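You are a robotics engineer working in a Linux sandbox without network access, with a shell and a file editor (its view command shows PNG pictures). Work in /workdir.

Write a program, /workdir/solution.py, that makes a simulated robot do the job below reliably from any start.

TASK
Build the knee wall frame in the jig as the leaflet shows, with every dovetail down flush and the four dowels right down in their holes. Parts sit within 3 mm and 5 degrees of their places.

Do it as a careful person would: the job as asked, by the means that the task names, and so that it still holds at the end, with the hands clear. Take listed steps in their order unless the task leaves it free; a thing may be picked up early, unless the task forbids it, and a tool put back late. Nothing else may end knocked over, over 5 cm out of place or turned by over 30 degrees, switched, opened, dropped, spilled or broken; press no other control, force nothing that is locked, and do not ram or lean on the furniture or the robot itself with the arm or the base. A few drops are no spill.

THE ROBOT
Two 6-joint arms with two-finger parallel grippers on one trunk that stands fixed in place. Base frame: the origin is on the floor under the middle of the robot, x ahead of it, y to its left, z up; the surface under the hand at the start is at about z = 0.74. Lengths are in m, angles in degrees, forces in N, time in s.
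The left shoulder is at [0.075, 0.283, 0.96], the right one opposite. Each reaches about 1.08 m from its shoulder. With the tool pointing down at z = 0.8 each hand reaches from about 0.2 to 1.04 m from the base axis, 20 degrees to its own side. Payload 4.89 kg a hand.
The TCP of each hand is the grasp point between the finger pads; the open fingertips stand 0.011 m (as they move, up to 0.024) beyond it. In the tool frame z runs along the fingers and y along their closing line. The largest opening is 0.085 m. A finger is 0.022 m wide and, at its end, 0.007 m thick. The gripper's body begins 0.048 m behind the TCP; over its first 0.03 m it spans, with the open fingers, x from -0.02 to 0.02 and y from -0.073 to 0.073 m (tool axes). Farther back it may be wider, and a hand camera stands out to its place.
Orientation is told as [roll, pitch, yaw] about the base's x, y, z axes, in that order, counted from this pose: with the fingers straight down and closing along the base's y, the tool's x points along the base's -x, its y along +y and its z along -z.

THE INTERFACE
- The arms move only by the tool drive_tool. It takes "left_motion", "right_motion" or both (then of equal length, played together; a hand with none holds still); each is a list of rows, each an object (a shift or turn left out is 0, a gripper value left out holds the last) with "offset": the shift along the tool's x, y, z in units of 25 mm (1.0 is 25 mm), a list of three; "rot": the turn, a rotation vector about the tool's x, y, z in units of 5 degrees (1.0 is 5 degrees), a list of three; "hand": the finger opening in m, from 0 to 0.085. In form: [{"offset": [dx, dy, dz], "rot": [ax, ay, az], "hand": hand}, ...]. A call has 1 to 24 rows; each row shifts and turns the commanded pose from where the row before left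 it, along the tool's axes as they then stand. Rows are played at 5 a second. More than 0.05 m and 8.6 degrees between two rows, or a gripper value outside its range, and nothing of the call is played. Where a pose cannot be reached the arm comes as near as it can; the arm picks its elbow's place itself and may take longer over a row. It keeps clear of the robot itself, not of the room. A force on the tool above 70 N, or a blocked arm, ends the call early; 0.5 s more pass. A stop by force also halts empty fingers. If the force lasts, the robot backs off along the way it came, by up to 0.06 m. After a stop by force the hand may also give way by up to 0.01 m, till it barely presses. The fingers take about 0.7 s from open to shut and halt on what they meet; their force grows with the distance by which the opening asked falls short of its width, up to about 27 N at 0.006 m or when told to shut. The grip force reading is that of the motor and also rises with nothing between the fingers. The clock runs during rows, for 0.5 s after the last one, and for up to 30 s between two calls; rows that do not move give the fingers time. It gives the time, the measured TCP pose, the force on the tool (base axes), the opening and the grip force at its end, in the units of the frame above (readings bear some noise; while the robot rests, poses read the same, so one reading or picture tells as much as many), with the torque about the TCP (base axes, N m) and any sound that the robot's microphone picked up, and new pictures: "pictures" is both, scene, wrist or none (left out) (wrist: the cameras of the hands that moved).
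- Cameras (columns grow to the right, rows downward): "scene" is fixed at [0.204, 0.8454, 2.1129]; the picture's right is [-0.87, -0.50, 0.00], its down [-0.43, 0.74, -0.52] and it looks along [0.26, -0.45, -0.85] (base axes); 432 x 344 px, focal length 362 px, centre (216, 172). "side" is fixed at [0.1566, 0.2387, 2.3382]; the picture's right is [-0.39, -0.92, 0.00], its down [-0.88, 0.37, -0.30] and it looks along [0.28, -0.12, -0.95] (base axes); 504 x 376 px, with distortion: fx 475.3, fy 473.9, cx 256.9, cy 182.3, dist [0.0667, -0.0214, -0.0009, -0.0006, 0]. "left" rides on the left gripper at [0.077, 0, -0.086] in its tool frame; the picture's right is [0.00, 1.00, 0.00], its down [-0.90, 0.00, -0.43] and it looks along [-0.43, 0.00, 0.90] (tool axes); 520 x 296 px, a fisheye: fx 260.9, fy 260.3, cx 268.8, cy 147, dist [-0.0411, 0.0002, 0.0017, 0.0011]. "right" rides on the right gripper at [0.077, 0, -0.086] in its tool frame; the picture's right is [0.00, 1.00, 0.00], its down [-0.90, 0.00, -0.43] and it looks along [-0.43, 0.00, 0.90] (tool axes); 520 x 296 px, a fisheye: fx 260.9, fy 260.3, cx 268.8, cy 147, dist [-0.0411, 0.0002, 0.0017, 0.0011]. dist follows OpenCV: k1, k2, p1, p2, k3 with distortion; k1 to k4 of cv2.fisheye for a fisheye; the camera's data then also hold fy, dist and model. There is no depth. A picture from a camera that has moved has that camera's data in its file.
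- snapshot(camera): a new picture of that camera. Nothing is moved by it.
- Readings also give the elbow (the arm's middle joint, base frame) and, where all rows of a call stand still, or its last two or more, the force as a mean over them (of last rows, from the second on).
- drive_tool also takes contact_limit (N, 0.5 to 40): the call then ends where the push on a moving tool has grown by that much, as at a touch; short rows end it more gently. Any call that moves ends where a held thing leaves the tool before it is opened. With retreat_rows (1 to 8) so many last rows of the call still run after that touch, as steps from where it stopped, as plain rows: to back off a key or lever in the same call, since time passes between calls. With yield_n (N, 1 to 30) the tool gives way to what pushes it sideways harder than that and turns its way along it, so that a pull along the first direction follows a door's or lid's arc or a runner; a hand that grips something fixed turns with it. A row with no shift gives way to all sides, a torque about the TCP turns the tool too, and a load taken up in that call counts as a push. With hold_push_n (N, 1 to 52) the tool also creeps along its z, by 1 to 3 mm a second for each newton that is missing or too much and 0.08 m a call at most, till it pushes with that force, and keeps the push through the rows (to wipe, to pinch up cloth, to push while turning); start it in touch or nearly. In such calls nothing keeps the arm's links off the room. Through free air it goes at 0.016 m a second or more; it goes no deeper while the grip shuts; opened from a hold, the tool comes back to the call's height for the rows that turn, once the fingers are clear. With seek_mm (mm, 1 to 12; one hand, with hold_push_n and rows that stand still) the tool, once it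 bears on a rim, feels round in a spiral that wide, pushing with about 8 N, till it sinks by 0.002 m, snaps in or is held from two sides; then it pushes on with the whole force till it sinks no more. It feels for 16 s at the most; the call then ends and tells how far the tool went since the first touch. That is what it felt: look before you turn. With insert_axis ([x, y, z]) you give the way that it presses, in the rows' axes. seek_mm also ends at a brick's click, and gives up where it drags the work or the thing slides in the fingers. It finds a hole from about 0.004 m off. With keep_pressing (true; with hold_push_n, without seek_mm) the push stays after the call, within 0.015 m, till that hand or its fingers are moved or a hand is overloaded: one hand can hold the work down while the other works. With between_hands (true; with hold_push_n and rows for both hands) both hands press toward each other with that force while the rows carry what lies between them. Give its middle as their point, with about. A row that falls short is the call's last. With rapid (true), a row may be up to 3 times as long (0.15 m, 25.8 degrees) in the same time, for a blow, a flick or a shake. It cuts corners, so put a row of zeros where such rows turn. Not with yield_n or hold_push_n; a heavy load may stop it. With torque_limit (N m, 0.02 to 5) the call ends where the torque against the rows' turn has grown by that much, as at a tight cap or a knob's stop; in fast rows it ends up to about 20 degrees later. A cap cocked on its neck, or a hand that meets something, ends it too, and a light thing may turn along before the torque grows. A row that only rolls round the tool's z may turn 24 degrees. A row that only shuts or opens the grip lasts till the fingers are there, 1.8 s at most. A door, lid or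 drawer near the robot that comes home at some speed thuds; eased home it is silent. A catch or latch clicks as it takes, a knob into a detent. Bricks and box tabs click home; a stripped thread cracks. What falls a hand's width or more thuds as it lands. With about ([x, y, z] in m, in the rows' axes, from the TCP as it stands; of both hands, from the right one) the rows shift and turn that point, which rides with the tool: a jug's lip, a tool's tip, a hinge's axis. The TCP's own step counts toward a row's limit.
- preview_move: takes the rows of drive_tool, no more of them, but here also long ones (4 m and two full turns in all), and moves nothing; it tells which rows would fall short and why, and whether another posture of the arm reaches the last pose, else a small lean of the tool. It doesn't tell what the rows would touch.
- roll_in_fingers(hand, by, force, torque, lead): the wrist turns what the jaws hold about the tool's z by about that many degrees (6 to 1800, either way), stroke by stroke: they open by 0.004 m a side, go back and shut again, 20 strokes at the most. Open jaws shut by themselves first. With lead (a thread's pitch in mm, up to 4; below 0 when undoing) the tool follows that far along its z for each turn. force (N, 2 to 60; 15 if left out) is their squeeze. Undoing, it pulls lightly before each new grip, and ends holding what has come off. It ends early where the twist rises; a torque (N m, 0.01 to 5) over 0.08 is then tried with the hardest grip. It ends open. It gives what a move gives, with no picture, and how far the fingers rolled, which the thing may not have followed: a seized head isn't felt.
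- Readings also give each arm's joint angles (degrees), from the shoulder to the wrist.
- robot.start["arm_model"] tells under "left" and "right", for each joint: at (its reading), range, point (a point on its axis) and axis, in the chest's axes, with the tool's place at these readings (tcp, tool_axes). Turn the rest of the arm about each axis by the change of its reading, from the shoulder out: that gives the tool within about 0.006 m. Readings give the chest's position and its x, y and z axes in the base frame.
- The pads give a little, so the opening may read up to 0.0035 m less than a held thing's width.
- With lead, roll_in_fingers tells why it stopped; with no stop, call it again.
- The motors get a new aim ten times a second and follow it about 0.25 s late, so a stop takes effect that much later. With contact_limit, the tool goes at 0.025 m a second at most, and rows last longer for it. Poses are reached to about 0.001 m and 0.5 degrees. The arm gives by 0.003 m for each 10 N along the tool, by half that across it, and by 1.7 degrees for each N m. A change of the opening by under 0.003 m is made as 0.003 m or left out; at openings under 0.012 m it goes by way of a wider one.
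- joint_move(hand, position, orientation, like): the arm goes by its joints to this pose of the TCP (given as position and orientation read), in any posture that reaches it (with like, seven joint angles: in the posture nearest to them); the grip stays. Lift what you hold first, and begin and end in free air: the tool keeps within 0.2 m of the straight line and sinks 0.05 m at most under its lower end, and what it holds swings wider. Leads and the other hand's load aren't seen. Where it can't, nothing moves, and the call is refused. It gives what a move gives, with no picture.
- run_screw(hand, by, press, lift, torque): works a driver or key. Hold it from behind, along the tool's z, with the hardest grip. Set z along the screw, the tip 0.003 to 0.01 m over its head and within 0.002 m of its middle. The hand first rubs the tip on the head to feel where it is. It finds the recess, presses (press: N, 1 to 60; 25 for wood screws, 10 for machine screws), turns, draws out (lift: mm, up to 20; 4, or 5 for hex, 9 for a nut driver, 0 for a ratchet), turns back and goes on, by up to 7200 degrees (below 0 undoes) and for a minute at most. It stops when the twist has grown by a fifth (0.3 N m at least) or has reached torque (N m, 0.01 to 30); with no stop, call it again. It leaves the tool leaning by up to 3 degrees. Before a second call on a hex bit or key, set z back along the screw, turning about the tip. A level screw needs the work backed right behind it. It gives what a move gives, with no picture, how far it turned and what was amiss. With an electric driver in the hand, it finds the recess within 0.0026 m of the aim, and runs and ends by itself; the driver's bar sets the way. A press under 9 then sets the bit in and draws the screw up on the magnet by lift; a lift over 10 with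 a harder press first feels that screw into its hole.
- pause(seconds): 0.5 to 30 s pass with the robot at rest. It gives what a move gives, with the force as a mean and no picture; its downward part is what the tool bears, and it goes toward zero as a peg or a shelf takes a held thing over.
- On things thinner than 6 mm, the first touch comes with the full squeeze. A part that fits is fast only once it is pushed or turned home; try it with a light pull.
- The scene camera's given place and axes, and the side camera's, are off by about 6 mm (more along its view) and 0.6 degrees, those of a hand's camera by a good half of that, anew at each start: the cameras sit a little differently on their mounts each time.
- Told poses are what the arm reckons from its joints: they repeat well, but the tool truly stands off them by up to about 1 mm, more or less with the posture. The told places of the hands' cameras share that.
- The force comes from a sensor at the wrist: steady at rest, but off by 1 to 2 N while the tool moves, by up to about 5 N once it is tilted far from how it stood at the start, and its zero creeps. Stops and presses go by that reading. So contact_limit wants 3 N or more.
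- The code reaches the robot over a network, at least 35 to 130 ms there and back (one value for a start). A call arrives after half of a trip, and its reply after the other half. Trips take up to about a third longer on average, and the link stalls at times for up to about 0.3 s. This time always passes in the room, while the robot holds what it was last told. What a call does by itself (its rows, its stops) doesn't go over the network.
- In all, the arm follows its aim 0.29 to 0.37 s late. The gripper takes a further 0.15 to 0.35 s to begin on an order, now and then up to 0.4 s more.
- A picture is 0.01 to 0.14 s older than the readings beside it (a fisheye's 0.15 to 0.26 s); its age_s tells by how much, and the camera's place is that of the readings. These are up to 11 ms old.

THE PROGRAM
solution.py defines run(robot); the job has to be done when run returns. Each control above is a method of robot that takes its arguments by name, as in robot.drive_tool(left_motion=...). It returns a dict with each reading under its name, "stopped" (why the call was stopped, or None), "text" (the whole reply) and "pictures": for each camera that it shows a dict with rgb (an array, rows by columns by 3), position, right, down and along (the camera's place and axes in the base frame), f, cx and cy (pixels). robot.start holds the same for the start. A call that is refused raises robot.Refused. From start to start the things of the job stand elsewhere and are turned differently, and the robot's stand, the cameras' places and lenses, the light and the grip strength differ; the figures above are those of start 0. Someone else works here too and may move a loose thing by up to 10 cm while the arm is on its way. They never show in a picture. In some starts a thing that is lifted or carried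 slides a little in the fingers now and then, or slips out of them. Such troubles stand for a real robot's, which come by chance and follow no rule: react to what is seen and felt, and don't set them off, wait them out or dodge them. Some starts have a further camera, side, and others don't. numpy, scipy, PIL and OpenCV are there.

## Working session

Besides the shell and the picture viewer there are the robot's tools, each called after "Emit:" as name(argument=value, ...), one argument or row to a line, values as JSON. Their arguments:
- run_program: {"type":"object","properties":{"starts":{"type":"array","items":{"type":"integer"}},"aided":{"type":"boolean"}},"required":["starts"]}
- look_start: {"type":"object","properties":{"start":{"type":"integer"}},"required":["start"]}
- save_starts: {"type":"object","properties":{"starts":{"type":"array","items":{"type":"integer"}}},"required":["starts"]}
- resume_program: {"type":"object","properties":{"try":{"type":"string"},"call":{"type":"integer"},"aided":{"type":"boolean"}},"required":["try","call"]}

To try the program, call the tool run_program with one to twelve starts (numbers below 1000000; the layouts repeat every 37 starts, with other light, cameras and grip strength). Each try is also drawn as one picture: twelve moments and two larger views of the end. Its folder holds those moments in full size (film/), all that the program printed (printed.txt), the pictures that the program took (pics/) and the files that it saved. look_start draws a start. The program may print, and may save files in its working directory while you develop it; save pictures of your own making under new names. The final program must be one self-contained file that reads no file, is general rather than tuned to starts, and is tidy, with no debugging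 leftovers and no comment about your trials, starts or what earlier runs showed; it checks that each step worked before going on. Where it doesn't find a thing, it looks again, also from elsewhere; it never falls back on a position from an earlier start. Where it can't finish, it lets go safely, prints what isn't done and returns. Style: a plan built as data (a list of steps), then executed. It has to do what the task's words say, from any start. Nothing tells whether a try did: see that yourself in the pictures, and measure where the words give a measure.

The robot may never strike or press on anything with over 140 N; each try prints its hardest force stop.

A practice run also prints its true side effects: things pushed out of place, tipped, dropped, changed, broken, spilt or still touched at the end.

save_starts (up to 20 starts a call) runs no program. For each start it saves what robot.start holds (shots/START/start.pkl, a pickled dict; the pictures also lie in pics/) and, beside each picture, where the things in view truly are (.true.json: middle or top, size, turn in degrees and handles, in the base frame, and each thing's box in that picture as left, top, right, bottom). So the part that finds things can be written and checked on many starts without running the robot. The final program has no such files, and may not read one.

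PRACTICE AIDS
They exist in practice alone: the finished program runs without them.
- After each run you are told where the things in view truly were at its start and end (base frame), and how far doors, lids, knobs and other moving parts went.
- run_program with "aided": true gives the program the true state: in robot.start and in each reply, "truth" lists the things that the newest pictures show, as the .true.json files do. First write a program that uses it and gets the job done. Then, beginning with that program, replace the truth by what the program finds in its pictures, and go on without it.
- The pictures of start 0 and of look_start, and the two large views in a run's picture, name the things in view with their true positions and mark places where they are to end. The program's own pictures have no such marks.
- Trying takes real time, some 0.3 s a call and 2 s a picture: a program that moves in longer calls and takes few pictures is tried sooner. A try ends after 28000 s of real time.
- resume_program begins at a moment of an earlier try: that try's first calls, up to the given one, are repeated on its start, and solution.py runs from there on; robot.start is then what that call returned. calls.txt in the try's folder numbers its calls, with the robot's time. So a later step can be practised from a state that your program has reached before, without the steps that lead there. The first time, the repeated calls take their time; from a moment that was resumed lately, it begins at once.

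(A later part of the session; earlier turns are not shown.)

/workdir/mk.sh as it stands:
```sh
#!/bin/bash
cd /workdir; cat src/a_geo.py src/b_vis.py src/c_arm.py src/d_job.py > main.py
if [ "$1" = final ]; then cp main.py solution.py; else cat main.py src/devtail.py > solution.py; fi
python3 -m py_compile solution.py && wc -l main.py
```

Emit:
run_program(
  starts=[1000,1001,1002,1003,1004,1005,1006,1007,1008,1009,1010,1011],
  aided=false,
)

```text
start 1000: the program ran to its end; ended at 1020 s after 459 calls; force stops 0; side effects: none; picture: runs/028_start1000/film.png
truly, at the start (base frame, m): wall plate middle [0.539, 0.42, 0.772], turned 177.0 degrees; wall plate middle [0.623, -0.236, 0.772], turned 0.0 degrees; end stud middle [0.454, 0.538, 0.772], turned 1.0 degrees; end stud middle [0.48, -0.297, 0.772], turned 0.0 degrees; jamb stud middle [0.653, 0.724, 0.772], turned 1.0 degrees; jamb stud middle [0.467, -0.365, 0.772], turned -3.0 degrees; hatch rail middle [0.368, 0.686, 0.772], turned 147.0 degrees; hatch rail middle [0.776, -0.413, 0.772], turned -164.0 degrees; dovetailed nogging middle [0.714, 0.596, 0.771], turned -2.0 degrees; dovetailed nogging middle [0.757, -0.307, 0.771], turned -168.0 degrees; jack stud middle [0.644, 0.659, 0.771], turned 174.0 degrees; jack stud middle [0.562, -0.491, 0.771], turned -153.0 degrees; locating dowel middle [0.795, 0.037, 0.777], turned -90.0 degrees; locating dowel middle [0.795, -0.008, 0.777], turned -90.0 degrees; locating dowel middle [0.795, -0.053, 0.777], turned -90.0 degrees; locating dowel middle [0.795, -0.098, 0.777], turned -90.0 degrees
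truly, at the end (base frame, m): wall plate middle [0.344, 0.099, 0.784], turned -90.0 degrees; wall plate middle [0.706, 0.1, 0.784], turned 90.0 degrees; end stud middle [0.525, 0.321, 0.784], turned 0.0 degrees; end stud middle [0.525, -0.122, 0.784], turned -180.0 degrees; jamb stud middle [0.525, 0.201, 0.784], turned 0.0 degrees; jamb stud middle [0.525, -0.001, 0.784], turned -180.0 degrees; hatch rail middle [0.613, 0.1, 0.784], turned 90.0 degrees; hatch rail middle [0.437, 0.1, 0.784], turned -90.0 degrees; dovetailed nogging middle [0.525, 0.261, 0.783], turned -90.0 degrees; dovetailed nogging middle [0.525, -0.061, 0.783], turned 90.0 degrees; jack stud middle [0.66, 0.1, 0.783], turned -180.0 degrees; jack stud middle [0.391, 0.1, 0.783], turned -180.0 degrees; locating dowel middle [0.714, 0.261, 0.807], turned -90.0 degrees; locating dowel middle [0.336, 0.261, 0.807], turned -90.0 degrees; locating dowel middle [0.714, -0.061, 0.807], turned -89.0 degrees; locating dowel middle [0.335, -0.062, 0.807], turned -90.0 degrees
Setback: the right arm was stopped: stopped in row 5 (right hand): the held thing left the tool; the commanded pose is now the measured one.
The frame is built and dowelled.

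start 1001: the program ran to its end; ended at 773 s after 348 calls; force stops 0; side effects: none; picture: runs/028_start1001/film.png
truly, at the start (base frame, m): wall plate middle [0.636, 0.307, 0.772], turned -179.0 degrees; wall plate middle [0.606, -0.323, 0.772], turned 1.0 degrees; end stud middle [0.529, 0.465, 0.772], turned 5.0 degrees; end stud middle [0.552, -0.387, 0.772], turned -3.0 degrees; jamb stud middle [0.569, 0.375, 0.772], turned 4.0 degrees; jamb stud middle [0.589, -0.463, 0.772], turned 3.0 degrees; hatch rail middle [0.552, 0.614, 0.772], turned -1.0 degrees; hatch rail middle [0.651, -0.595, 0.772], turned -178.0 degrees; dovetailed nogging middle [0.737, 0.602, 0.771], turned 135.0 degrees; dovetailed nogging middle [0.855, -0.467, 0.771], turned -14.0 degrees; jack stud middle [0.86, 0.571, 0.771], turned 73.0 degrees; jack stud middle [0.455, -0.578, 0.771], turned 124.0 degrees; locating dowel middle [0.895, -0.063, 0.777], turned -90.0 degrees; locating dowel middle [0.895, -0.108, 0.777], turned -90.0 degrees; locating dowel middle [0.895, -0.153, 0.777], turned -90.0 degrees; locating dowel middle [0.895, -0.198, 0.777], turned -90.0 degrees
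truly, at the end (base frame, m): wall plate middle [0.806, 0.001, 0.784], turned 90.0 degrees; wall plate middle [0.444, 0.001, 0.784], turned -90.0 degrees; end stud middle [0.625, 0.222, 0.784], turned 0.0 degrees; end stud middle [0.625, -0.22, 0.784], turned -180.0 degrees; jamb stud middle [0.626, 0.102, 0.784], turned 0.0 degrees; jamb stud middle [0.625, -0.1, 0.784], turned 180.0 degrees; hatch rail middle [0.537, 0.0, 0.784], turned -90.0 degrees; hatch rail middle [0.713, 0.001, 0.784], turned 90.0 degrees; dovetailed nogging middle [0.625, 0.161, 0.783], turned 90.0 degrees; dovetailed nogging middle [0.625, -0.16, 0.783], turned -90.0 degrees; jack stud middle [0.76, 0.001, 0.783], turned 0.0 degrees; jack stud middle [0.49, 0.0, 0.783], turned 180.0 degrees; locating dowel middle [0.814, 0.162, 0.807], turned -90.0 degrees; locating dowel middle [0.436, 0.162, 0.807], turned -70.0 degrees; locating dowel middle [0.814, -0.16, 0.807], turned -90.0 degrees; locating dowel middle [0.436, -0.16, 0.807], turned -90.0 degrees
The frame is built and dowelled.

start 1002: the program ran to its end; ended at 960 s after 437 calls; force stops 0; side effects: none; picture: runs/028_start1002/film.png
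truly, at the start (base frame, m): wall plate middle [0.658, 0.262, 0.772], turned -174.0 degrees; wall plate middle [0.723, -0.349, 0.772], turned -178.0 degrees; end stud middle [0.605, 0.432, 0.772], turned 0.0 degrees; end stud middle [0.608, -0.437, 0.772], turned -2.0 degrees; jamb stud middle [0.594, 0.349, 0.772], turned 2.0 degrees; jamb stud middle [0.66, -0.508, 0.772], turned 0.0 degrees; hatch rail middle [0.626, 0.524, 0.772], turned -176.0 degrees; hatch rail middle [0.621, -0.686, 0.772], turned -2.0 degrees; dovetailed nogging middle [0.826, 0.476, 0.771], turned -83.0 degrees; dovetailed nogging middle [0.488, -0.591, 0.771], turned -165.0 degrees; jack stud middle [0.902, 0.511, 0.771], turned -80.0 degrees; jack stud middle [0.684, -0.601, 0.771], turned -171.0 degrees; locating dowel middle [0.945, -0.113, 0.777], turned -90.0 degrees; locating dowel middle [0.945, -0.158, 0.777], turned -90.0 degrees; locating dowel middle [0.945, -0.203, 0.777], turned -90.0 degrees; locating dowel middle [0.945, -0.248, 0.777], turned -90.0 degrees
truly, at the end (base frame, m): wall plate middle [0.494, -0.049, 0.784], turned -90.0 degrees; wall plate middle [0.856, -0.049, 0.784], turned 90.0 degrees; end stud middle [0.675, 0.172, 0.784], turned 0.0 degrees; end stud middle [0.675, -0.27, 0.784], turned 180.0 degrees; jamb stud middle [0.675, 0.052, 0.784], turned 0.0 degrees; jamb stud middle [0.675, -0.15, 0.784], turned -180.0 degrees; hatch rail middle [0.587, -0.05, 0.784], turned -90.0 degrees; hatch rail middle [0.763, -0.049, 0.784], turned 90.0 degrees; dovetailed nogging middle [0.675, 0.112, 0.783], turned 90.0 degrees; dovetailed nogging middle [0.675, -0.21, 0.783], turned -90.0 degrees; jack stud middle [0.81, -0.05, 0.783], turned 0.0 degrees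; jack stud middle [0.541, -0.05, 0.783], turned 180.0 degrees; locating dowel middle [0.864, 0.112, 0.807], turned -90.0 degrees; locating dowel middle [0.486, 0.112, 0.807], turned -90.0 degrees; locating dowel middle [0.864, -0.21, 0.807], turned -89.0 degrees; locating dowel middle [0.486, -0.211, 0.807], turned -90.0 degrees
Setback: the right arm was stopped: stopped in row 15 (right hand): the held thing left the tool; the commanded pose is now the measured one.
The frame is built and dowelled.

start 1003: the program ran to its end; ended at 754 s after 355 calls; force stops 0; side effects: none; picture: runs/028_start1003/film.png
truly, at the start (base frame, m): wall plate middle [0.613, 0.416, 0.772], turned -174.0 degrees; wall plate middle [0.59, -0.205, 0.772], turned 1.0 degrees; end stud middle [0.527, 0.581, 0.772], turned -1.0 degrees; end stud middle [0.498, -0.274, 0.772], turned 0.0 degrees; jamb stud middle [0.524, 0.501, 0.772], turned 1.0 degrees; jamb stud middle [0.519, -0.356, 0.772], turned -1.0 degrees; hatch rail middle [0.598, 0.701, 0.772], turned -3.0 degrees; hatch rail middle [0.665, -0.424, 0.772], turned -4.0 degrees; dovetailed nogging middle [0.833, 0.685, 0.771], turned -102.0 degrees; dovetailed nogging middle [0.905, -0.274, 0.771], turned 132.0 degrees; jack stud middle [0.793, 0.528, 0.771], turned 169.0 degrees; jack stud middle [0.47, -0.461, 0.771], turned -66.0 degrees; locating dowel middle [0.845, 0.037, 0.777], turned -90.0 degrees; locating dowel middle [0.845, -0.008, 0.777], turned -90.0 degrees; locating dowel middle [0.845, -0.053, 0.777], turned -90.0 degrees; locating dowel middle [0.845, -0.098, 0.777], turned -90.0 degrees
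truly, at the end (base frame, m): wall plate middle [0.394, 0.099, 0.784], turned -90.0 degrees; wall plate middle [0.756, 0.099, 0.784], turned 90.0 degrees; end stud middle [0.576, 0.32, 0.784], turned 0.0 degrees; end stud middle [0.576, -0.122, 0.784], turned -180.0 degrees; jamb stud middle [0.575, 0.2, 0.784], turned 0.0 degrees; jamb stud middle [0.576, -0.002, 0.784], turned -180.0 degrees; hatch rail middle [0.488, 0.099, 0.784], turned -90.0 degrees; hatch rail middle [0.663, 0.099, 0.784], turned 90.0 degrees; dovetailed nogging middle [0.575, 0.26, 0.783], turned -91.0 degrees; dovetailed nogging middle [0.576, -0.062, 0.783], turned -90.0 degrees; jack stud middle [0.71, 0.099, 0.783], turned -180.0 degrees; jack stud middle [0.44, 0.1, 0.783], turned 0.0 degrees; locating dowel middle [0.764, 0.261, 0.807], turned -90.0 degrees; locating dowel middle [0.386, 0.26, 0.807], turned -90.0 degrees; locating dowel middle [0.764, -0.062, 0.807], turned -90.0 degrees; locating dowel middle [0.386, -0.062, 0.807], turned -90.0 degrees
The frame is built and dowelled.

start 1004: the program ran to its end; ended at 864 s after 377 calls; force stops 0; side effects: none; picture: runs/028_start1004/film.png
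truly, at the start (base frame, m): wall plate middle [0.718, 0.3, 0.772], turned 180.0 degrees; wall plate middle [0.753, -0.305, 0.772], turned -4.0 degrees; end stud middle [0.613, 0.453, 0.772], turned -1.0 degrees; end stud middle [0.631, -0.4, 0.772], turned 0.0 degrees; jamb stud middle [0.642, 0.373, 0.772], turned -2.0 degrees; jamb stud middle [0.593, -0.465, 0.772], turned 3.0 degrees; hatch rail middle [0.597, 0.607, 0.772], turned 47.0 degrees; hatch rail middle [0.753, -0.584, 0.772], turned 162.0 degrees; dovetailed nogging middle [0.879, 0.563, 0.771], turned 148.0 degrees; dovetailed nogging middle [0.874, -0.457, 0.771], turned 177.0 degrees; jack stud middle [0.917, 0.417, 0.771], turned -36.0 degrees; jack stud middle [0.559, -0.558, 0.771], turned 111.0 degrees; locating dowel middle [0.945, -0.063, 0.777], turned -90.0 degrees; locating dowel middle [0.945, -0.108, 0.777], turned -90.0 degrees; locating dowel middle [0.945, -0.153, 0.777], turned -90.0 degrees; locating dowel middle [0.945, -0.198, 0.777], turned -90.0 degrees
truly, at the end (base frame, m): wall plate middle [0.494, -0.001, 0.784], turned -90.0 degrees; wall plate middle [0.856, 0.0, 0.784], turned 90.0 degrees; end stud middle [0.675, 0.221, 0.784], turned 0.0 degrees; end stud middle [0.676, -0.221, 0.784], turned -180.0 degrees; jamb stud middle [0.676, 0.101, 0.784], turned 0.0 degrees; jamb stud middle [0.676, -0.102, 0.784], turned -180.0 degrees; hatch rail middle [0.763, 0.0, 0.784], turned 90.0 degrees; hatch rail middle [0.587, -0.001, 0.784], turned -90.0 degrees; dovetailed nogging middle [0.675, 0.161, 0.783], turned 90.0 degrees; dovetailed nogging middle [0.676, -0.161, 0.783], turned 90.0 degrees; jack stud middle [0.809, 0.0, 0.783], turned 0.0 degrees; jack stud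 middle [0.54, -0.001, 0.783], turned 180.0 degrees; locating dowel middle [0.864, 0.161, 0.807], turned -90.0 degrees; locating dowel middle [0.486, 0.161, 0.807], turned -90.0 degrees; locating dowel middle [0.865, -0.161, 0.807], turned -90.0 degrees; locating dowel middle [0.486, -0.162, 0.807], turned -90.0 degrees
Setback: the nogging is not in the fingers.
The frame is built and dowelled.

start 1005: the program ran to its end; ended at 907 s after 402 calls; force stops 0; side effects: none; picture: runs/028_start1005/film.png
truly, at the start (base frame, m): wall plate middle [0.697, 0.254, 0.772], turned -180.0 degrees; wall plate middle [0.677, -0.352, 0.772], turned 1.0 degrees; end stud middle [0.63, 0.42, 0.772], turned 0.0 degrees; end stud middle [0.598, -0.425, 0.772], turned -3.0 degrees; jamb stud middle [0.694, 0.34, 0.772], turned -8.0 degrees; jamb stud middle [0.631, -0.508, 0.772], turned 2.0 degrees; hatch rail middle [0.542, 0.483, 0.772], turned -176.0 degrees; hatch rail middle [0.695, -0.627, 0.772], turned 4.0 degrees; dovetailed nogging middle [0.76, 0.519, 0.771], turned 27.0 degrees; dovetailed nogging middle [1.096, -0.267, 0.771], turned 44.0 degrees; jack stud middle [0.893, 0.543, 0.771], turned -79.0 degrees; jack stud middle [0.508, -0.594, 0.771], turned 19.0 degrees; locating dowel middle [0.945, -0.113, 0.777], turned -90.0 degrees; locating dowel middle [0.945, -0.158, 0.777], turned -90.0 degrees; locating dowel middle [0.945, -0.203, 0.777], turned -90.0 degrees; locating dowel middle [0.945, -0.248, 0.777], turned -90.0 degrees
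truly, at the end (base frame, m): wall plate middle [0.494, -0.05, 0.784], turned -90.0 degrees; wall plate middle [0.856, -0.05, 0.784], turned 90.0 degrees; end stud middle [0.674, 0.171, 0.784], turned 0.0 degrees; end stud middle [0.675, -0.271, 0.784], turned -180.0 degrees; jamb stud middle [0.674, 0.051, 0.784], turned 0.0 degrees; jamb stud middle [0.675, -0.151, 0.784], turned -180.0 degrees; hatch rail middle [0.586, -0.05, 0.784], turned -90.0 degrees; hatch rail middle [0.763, -0.05, 0.784], turned 90.0 degrees; dovetailed nogging middle [0.674, 0.112, 0.783], turned -90.0 degrees; dovetailed nogging middle [0.675, -0.211, 0.783], turned 90.0 degrees; jack stud middle [0.809, -0.05, 0.783], turned 0.0 degrees; jack stud middle [0.54, -0.05, 0.783], turned 0.0 degrees; locating dowel middle [0.864, 0.111, 0.807], turned -90.0 degrees; locating dowel middle [0.486, 0.111, 0.807], turned -90.0 degrees; locating dowel middle [0.864, -0.211, 0.807], turned -91.0 degrees; locating dowel middle [0.486, -0.211, 0.807], turned 109.0 degrees
Setback: the hatch rail is not in the fingers.
Setback: the right arm was stopped: stopped in row 14 (right hand): the held thing left the tool; the commanded pose is now the measured one.
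The frame is built and dowelled.

start 1006: the program ran to its end; ended at 762 s after 351 calls; force stops 0; side effects: none; picture: runs/028_start1006/film.png
truly, at the start (base frame, m): wall plate middle [0.565, 0.345, 0.772], turned -180.0 degrees; wall plate middle [0.577, -0.249, 0.772], turned 1.0 degrees; end stud middle [0.522, 0.51, 0.772], turned 0.0 degrees; end stud middle [0.551, -0.334, 0.772], turned 178.0 degrees; jamb stud middle [0.535, 0.446, 0.772], turned -1.0 degrees; jamb stud middle [0.521, -0.413, 0.772], turned 2.0 degrees; hatch rail middle [0.439, 0.622, 0.772], turned 28.0 degrees; hatch rail middle [0.577, -0.542, 0.772], turned -11.0 degrees; dovetailed nogging middle [0.612, 0.645, 0.771], turned -134.0 degrees; dovetailed nogging middle [0.849, -0.459, 0.771], turned -158.0 degrees; jack stud middle [0.848, 0.595, 0.771], turned -36.0 degrees; jack stud middle [0.413, -0.524, 0.771], turned -121.0 degrees; locating dowel middle [0.845, -0.013, 0.777], turned -90.0 degrees; locating dowel middle [0.845, -0.058, 0.777], turned -90.0 degrees; locating dowel middle [0.845, -0.103, 0.777], turned -90.0 degrees; locating dowel middle [0.845, -0.148, 0.777], turned -90.0 degrees
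truly, at the end (base frame, m): wall plate middle [0.394, 0.049, 0.784], turned -90.0 degrees; wall plate middle [0.756, 0.05, 0.784], turned 90.0 degrees; end stud middle [0.575, 0.271, 0.784], turned 0.0 degrees; end stud middle [0.575, -0.171, 0.784], turned -180.0 degrees; jamb stud middle [0.575, 0.151, 0.784], turned 0.0 degrees; jamb stud middle [0.576, -0.052, 0.784], turned -180.0 degrees; hatch rail middle [0.663, 0.049, 0.784], turned 90.0 degrees; hatch rail middle [0.487, 0.049, 0.784], turned -90.0 degrees; dovetailed nogging middle [0.575, 0.211, 0.783], turned 90.0 degrees; dovetailed nogging middle [0.575, -0.111, 0.783], turned 90.0 degrees; jack stud middle [0.71, 0.05, 0.783], turned 0.0 degrees; jack stud middle [0.44, 0.049, 0.783], turned -180.0 degrees; locating dowel middle [0.764, 0.211, 0.807], turned -89.0 degrees; locating dowel middle [0.386, 0.211, 0.807], turned -89.0 degrees; locating dowel middle [0.764, -0.111, 0.807], turned -90.0 degrees; locating dowel middle [0.386, -0.111, 0.807], turned -90.0 degrees
The frame is built and dowelled.

start 1007: the program ran to its end; ended at 781 s after 375 calls; force stops 0; side effects: none; picture: runs/028_start1007/film.png
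truly, at the start (base frame, m): wall plate middle [0.633, 0.36, 0.772], turned -179.0 degrees; wall plate middle [0.761, -0.26, 0.772], turned 0.0 degrees; end stud middle [0.565, 0.538, 0.772], turned 7.0 degrees; end stud middle [0.592, -0.341, 0.772], turned 2.0 degrees; jamb stud middle [0.604, 0.458, 0.772], turned 0.0 degrees; jamb stud middle [0.642, -0.41, 0.772], turned -2.0 degrees; hatch rail middle [0.481, 0.656, 0.772], turned 20.0 degrees; hatch rail middle [0.737, -0.544, 0.772], turned 155.0 degrees; dovetailed nogging middle [0.736, 0.668, 0.771], turned -30.0 degrees; dovetailed nogging middle [0.976, -0.354, 0.771], turned -13.0 degrees; jack stud middle [0.872, 0.509, 0.771], turned -178.0 degrees; jack stud middle [0.486, -0.517, 0.771], turned 1.0 degrees; locating dowel middle [0.895, -0.013, 0.777], turned -90.0 degrees; locating dowel middle [0.895, -0.058, 0.777], turned -90.0 degrees; locating dowel middle [0.895, -0.103, 0.777], turned -90.0 degrees; locating dowel middle [0.895, -0.148, 0.777], turned -90.0 degrees
truly, at the end (base frame, m): wall plate middle [0.444, 0.05, 0.784], turned -90.0 degrees; wall plate middle [0.806, 0.049, 0.784], turned 90.0 degrees; end stud middle [0.626, 0.271, 0.784], turned 0.0 degrees; end stud middle [0.626, -0.172, 0.784], turned 180.0 degrees; jamb stud middle [0.626, 0.151, 0.784], turned 0.0 degrees; jamb stud middle [0.625, -0.051, 0.784], turned 180.0 degrees; hatch rail middle [0.538, 0.05, 0.784], turned -90.0 degrees; hatch rail middle [0.713, 0.049, 0.784], turned 90.0 degrees; dovetailed nogging middle [0.626, 0.21, 0.783], turned 90.0 degrees; dovetailed nogging middle [0.626, -0.112, 0.783], turned 90.0 degrees; jack stud middle [0.759, 0.049, 0.783], turned 180.0 degrees; jack stud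 middle [0.491, 0.05, 0.783], turned 0.0 degrees; locating dowel middle [0.814, 0.211, 0.807], turned -90.0 degrees; locating dowel middle [0.436, 0.211, 0.807], turned -90.0 degrees; locating dowel middle [0.814, -0.111, 0.807], turned -90.0 degrees; locating dowel middle [0.436, -0.111, 0.807], turned -90.0 degrees
Setback: the hatch rail is not in the fingers.
The frame is built and dowelled.

start 1008: the program ran to its end; ended at 767 s after 353 calls; force stops 0; side effects: none; picture: runs/028_start1008/film.png
truly, at the start (base frame, m): wall plate middle [0.512, 0.364, 0.772], turned 178.0 degrees; wall plate middle [0.561, -0.281, 0.772], turned 1.0 degrees; end stud middle [0.514, 0.514, 0.772], turned -1.0 degrees; end stud middle [0.493, -0.354, 0.772], turned 3.0 degrees; jamb stud middle [0.487, 0.449, 0.772], turned 0.0 degrees; jamb stud middle [0.53, -0.422, 0.772], turned -1.0 degrees; hatch rail middle [0.38, 0.6, 0.772], turned 1.0 degrees; hatch rail middle [0.528, -0.51, 0.772], turned 164.0 degrees; dovetailed nogging middle [0.641, 0.615, 0.771], turned -19.0 degrees; dovetailed nogging middle [0.864, -0.366, 0.771], turned 168.0 degrees; jack stud middle [0.733, 0.479, 0.771], turned 82.0 degrees; jack stud middle [0.37, -0.523, 0.771], turned 7.0 degrees; locating dowel middle [0.795, -0.013, 0.777], turned -90.0 degrees; locating dowel middle [0.795, -0.058, 0.777], turned -90.0 degrees; locating dowel middle [0.795, -0.103, 0.777], turned -90.0 degrees; locating dowel middle [0.795, -0.148, 0.777], turned -90.0 degrees
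truly, at the end (base frame, m): wall plate middle [0.344, 0.049, 0.784], turned -90.0 degrees; wall plate middle [0.706, 0.05, 0.784], turned 90.0 degrees; end stud middle [0.524, 0.271, 0.784], turned 0.0 degrees; end stud middle [0.525, -0.172, 0.784], turned -180.0 degrees; jamb stud middle [0.525, 0.151, 0.784], turned 0.0 degrees; jamb stud middle [0.526, -0.051, 0.784], turned -180.0 degrees; hatch rail middle [0.437, 0.05, 0.784], turned -90.0 degrees; hatch rail middle [0.613, 0.05, 0.784], turned 90.0 degrees; dovetailed nogging middle [0.525, 0.211, 0.783], turned -90.0 degrees; dovetailed nogging middle [0.525, -0.111, 0.783], turned 90.0 degrees; jack stud middle [0.66, 0.05, 0.783], turned 0.0 degrees; jack stud middle [0.391, 0.05, 0.783], turned 0.0 degrees; locating dowel middle [0.714, 0.211, 0.807], turned -90.0 degrees; locating dowel middle [0.336, 0.21, 0.807], turned -90.0 degrees; locating dowel middle [0.714, -0.111, 0.807], turned -90.0 degrees; locating dowel middle [0.336, -0.112, 0.807], turned -89.0 degrees
The frame is built and dowelled.

start 1009: the program ran to its end; ended at 874 s after 382 calls; force stops 0; side effects: none; picture: runs/028_start1009/film.png
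truly, at the start (base frame, m): wall plate middle [0.573, 0.255, 0.772], turned -177.0 degrees; wall plate middle [0.622, -0.346, 0.772], turned 0.0 degrees; end stud middle [0.555, 0.425, 0.772], turned 0.0 degrees; end stud middle [0.495, -0.414, 0.772], turned 5.0 degrees; jamb stud middle [0.608, 0.361, 0.772], turned 1.0 degrees; jamb stud middle [0.532, -0.51, 0.772], turned 0.0 degrees; hatch rail middle [0.446, 0.544, 0.772], turned 39.0 degrees; hatch rail middle [0.681, -0.628, 0.772], turned 23.0 degrees; dovetailed nogging middle [0.694, 0.545, 0.771], turned 34.0 degrees; dovetailed nogging middle [0.796, -0.47, 0.771], turned 178.0 degrees; jack stud middle [0.83, 0.459, 0.771], turned 36.0 degrees; jack stud middle [0.527, -0.641, 0.771], turned -62.0 degrees; locating dowel middle [0.845, -0.113, 0.777], turned -90.0 degrees; locating dowel middle [0.845, -0.158, 0.777], turned -90.0 degrees; locating dowel middle [0.845, -0.203, 0.777], turned -90.0 degrees; locating dowel middle [0.845, -0.248, 0.777], turned -90.0 degrees
truly, at the end (base frame, m): wall plate middle [0.394, -0.05, 0.784], turned -90.0 degrees; wall plate middle [0.756, -0.05, 0.784], turned 90.0 degrees; end stud middle [0.575, 0.171, 0.784], turned 0.0 degrees; end stud middle [0.575, -0.27, 0.784], turned 180.0 degrees; jamb stud middle [0.575, 0.051, 0.784], turned 0.0 degrees; jamb stud middle [0.576, -0.151, 0.784], turned -180.0 degrees; hatch rail middle [0.487, -0.05, 0.784], turned -90.0 degrees; hatch rail middle [0.663, -0.05, 0.784], turned 90.0 degrees; dovetailed nogging middle [0.575, 0.112, 0.783], turned -90.0 degrees; dovetailed nogging middle [0.575, -0.21, 0.783], turned 90.0 degrees; jack stud middle [0.71, -0.05, 0.783], turned 0.0 degrees; jack stud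 middle [0.441, -0.05, 0.783], turned 0.0 degrees; locating dowel middle [0.386, 0.111, 0.807], turned -70.0 degrees; locating dowel middle [0.764, 0.111, 0.807], turned -90.0 degrees; locating dowel middle [0.764, -0.211, 0.807], turned -90.0 degrees; locating dowel middle [0.386, -0.211, 0.807], turned -90.0 degrees
Setback: the right arm was stopped: stopped in row 12 (right hand): the held thing left the tool; the commanded pose is now the measured one.
The frame is built and dowelled.

start 1010: the program ran to its end; ended at 786 s after 356 calls; force stops 0; side effects: none; picture: runs/028_start1010/film.png
truly, at the start (base frame, m): wall plate middle [0.57, 0.318, 0.772], turned 179.0 degrees; wall plate middle [0.512, -0.308, 0.772], turned -2.0 degrees; end stud middle [0.48, 0.47, 0.772], turned 0.0 degrees; end stud middle [0.449, -0.376, 0.772], turned -2.0 degrees; jamb stud middle [0.515, 0.409, 0.772], turned -2.0 degrees; jamb stud middle [0.518, -0.473, 0.772], turned 0.0 degrees; hatch rail middle [0.376, 0.584, 0.772], turned 36.0 degrees; hatch rail middle [0.633, -0.58, 0.772], turned 23.0 degrees; dovetailed nogging middle [0.583, 0.564, 0.771], turned 176.0 degrees; dovetailed nogging middle [0.735, -0.41, 0.771], turned -8.0 degrees; jack stud middle [0.751, 0.465, 0.771], turned -113.0 degrees; jack stud middle [0.387, -0.565, 0.771], turned 144.0 degrees; locating dowel middle [0.795, -0.063, 0.777], turned -90.0 degrees; locating dowel middle [0.795, -0.108, 0.777], turned -90.0 degrees; locating dowel middle [0.795, -0.153, 0.777], turned -90.0 degrees; locating dowel middle [0.795, -0.198, 0.777], turned -90.0 degrees
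truly, at the end (base frame, m): wall plate middle [0.706, 0.0, 0.784], turned 90.0 degrees; wall plate middle [0.344, 0.001, 0.784], turned -90.0 degrees; end stud middle [0.524, 0.221, 0.784], turned 0.0 degrees; end stud middle [0.525, -0.221, 0.784], turned 180.0 degrees; jamb stud middle [0.524, 0.101, 0.784], turned 0.0 degrees; jamb stud middle [0.525, -0.101, 0.784], turned 180.0 degrees; hatch rail middle [0.436, 0.0, 0.784], turned -90.0 degrees; hatch rail middle [0.612, 0.0, 0.784], turned 90.0 degrees; dovetailed nogging middle [0.525, 0.161, 0.783], turned 90.0 degrees; dovetailed nogging middle [0.525, -0.161, 0.783], turned -90.0 degrees; jack stud middle [0.659, 0.0, 0.783], turned 180.0 degrees; jack stud middle [0.39, 0.001, 0.783], turned -180.0 degrees; locating dowel middle [0.336, 0.162, 0.807], turned -90.0 degrees; locating dowel middle [0.714, 0.16, 0.807], turned -90.0 degrees; locating dowel middle [0.714, -0.161, 0.807], turned -90.0 degrees; locating dowel middle [0.336, -0.16, 0.807], turned -90.0 degrees
The frame is built and dowelled.

start 1011: the program ran to its end; ended at 782 s after 356 calls; force stops 0; side effects: none; picture: runs/028_start1011/film.png
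truly, at the start (base frame, m): wall plate middle [0.587, 0.367, 0.772], turned 174.0 degrees; wall plate middle [0.598, -0.28, 0.772], turned -3.0 degrees; end stud middle [0.541, 0.513, 0.772], turned 0.0 degrees; end stud middle [0.535, -0.354, 0.772], turned 0.0 degrees; jamb stud middle [0.575, 0.455, 0.772], turned 1.0 degrees; jamb stud middle [0.545, -0.42, 0.772], turned -178.0 degrees; hatch rail middle [0.421, 0.628, 0.772], turned 140.0 degrees; hatch rail middle [0.642, -0.556, 0.772], turned -22.0 degrees; dovetailed nogging middle [0.832, 0.561, 0.771], turned 113.0 degrees; dovetailed nogging middle [0.825, -0.386, 0.771], turned 158.0 degrees; jack stud middle [0.717, 0.63, 0.771], turned -73.0 degrees; jack stud middle [0.492, -0.546, 0.771], turned 78.0 degrees; locating dowel middle [0.845, -0.013, 0.777], turned -90.0 degrees; locating dowel middle [0.845, -0.058, 0.777], turned -90.0 degrees; locating dowel middle [0.845, -0.103, 0.777], turned -90.0 degrees; locating dowel middle [0.845, -0.148, 0.777], turned -90.0 degrees
truly, at the end (base frame, m): wall plate middle [0.756, 0.05, 0.784], turned 90.0 degrees; wall plate middle [0.394, 0.05, 0.784], turned -90.0 degrees; end stud middle [0.576, 0.271, 0.784], turned 0.0 degrees; end stud middle [0.575, -0.171, 0.784], turned -180.0 degrees; jamb stud middle [0.575, 0.151, 0.784], turned 0.0 degrees; jamb stud middle [0.575, -0.051, 0.784], turned -180.0 degrees; hatch rail middle [0.663, 0.049, 0.784], turned 90.0 degrees; hatch rail middle [0.487, 0.05, 0.784], turned -90.0 degrees; dovetailed nogging middle [0.575, 0.211, 0.783], turned 90.0 degrees; dovetailed nogging middle [0.575, -0.111, 0.783], turned 90.0 degrees; jack stud middle [0.71, 0.05, 0.783], turned 0.0 degrees; jack stud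 middle [0.44, 0.05, 0.783], turned 0.0 degrees; locating dowel middle [0.764, 0.211, 0.807], turned -90.0 degrees; locating dowel middle [0.386, 0.211, 0.807], turned -90.0 degrees; locating dowel middle [0.764, -0.111, 0.807], turned -89.0 degrees; locating dowel middle [0.386, -0.112, 0.807], turned -90.0 degrees
The frame is built and dowelled.
```

View /workdir/runs/028_start1005/film.png

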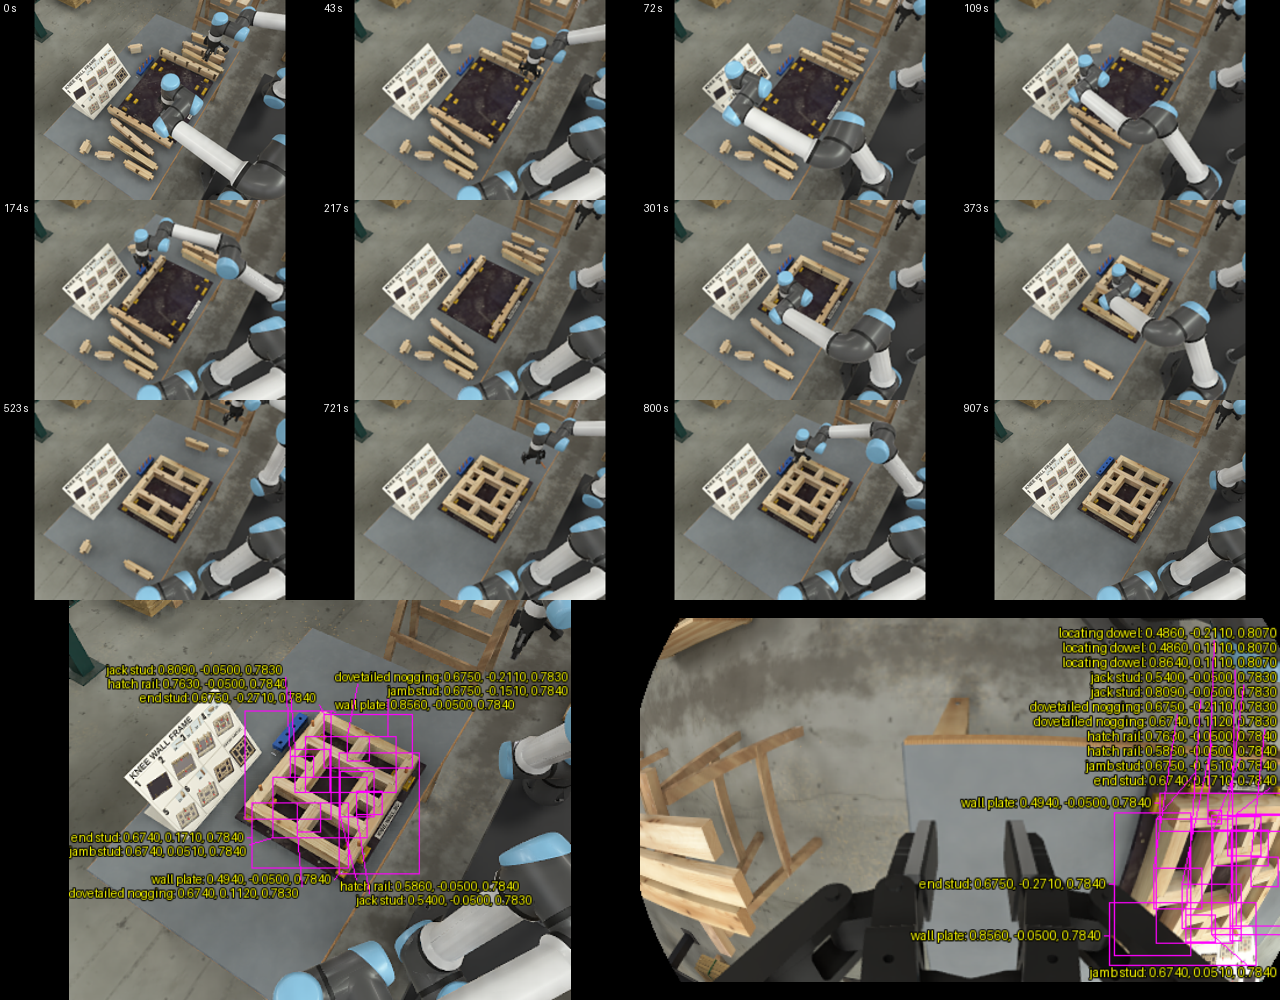

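View /workdir/runs/028_start1000/film.png

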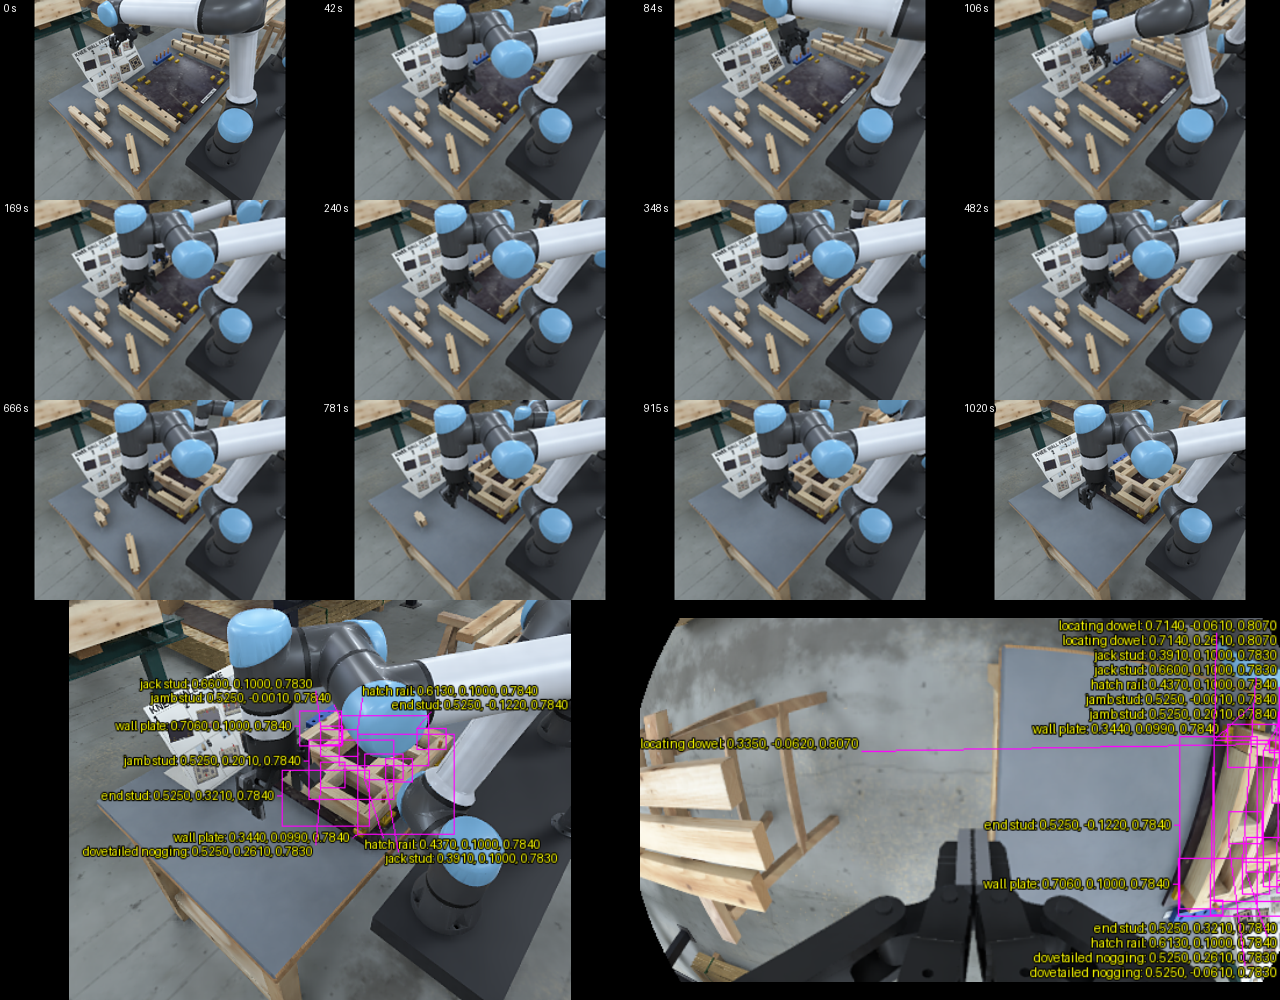

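```bash
cd /workdir; ls runs/028_start1005 runs/028_start1005/film | head -40; cat runs/028_start1005/printed.txt; head -5 runs/028_start1005/calls.txt; ls runs/028_start1005/pics | tail -5
```

```text
runs/028_start1005:
calls.txt
film
film.png
pics
printed.txt
solution.py

runs/028_start1005/film:
00_0s.png
01_43s.png
02_72s.png
03_109s.png
04_174s.png
05_217s.png
06_301s.png
07_373s.png
08_523s.png
09_721s.png
10_800s.png
11_907s.png
Setback: the hatch rail is not in the fingers.
Setback: the right arm was stopped: stopped in row 14 (right hand): the held thing left the tool; the commanded pose is now the measured one.
The frame is built and dowelled.
1 3.4 s drive_tool
2 5.8 s drive_tool
3 6.7 s drive_tool
4 9.1 s drive_tool
5 10.1 s drive_tool
437_right.png
444_right.json
444_right.png
453_left.json
453_left.png
```

```bash
cd /workdir; cp solution.py old/solution_v8_verified.py; ./mk.sh
```

```text
2035 main.py
```

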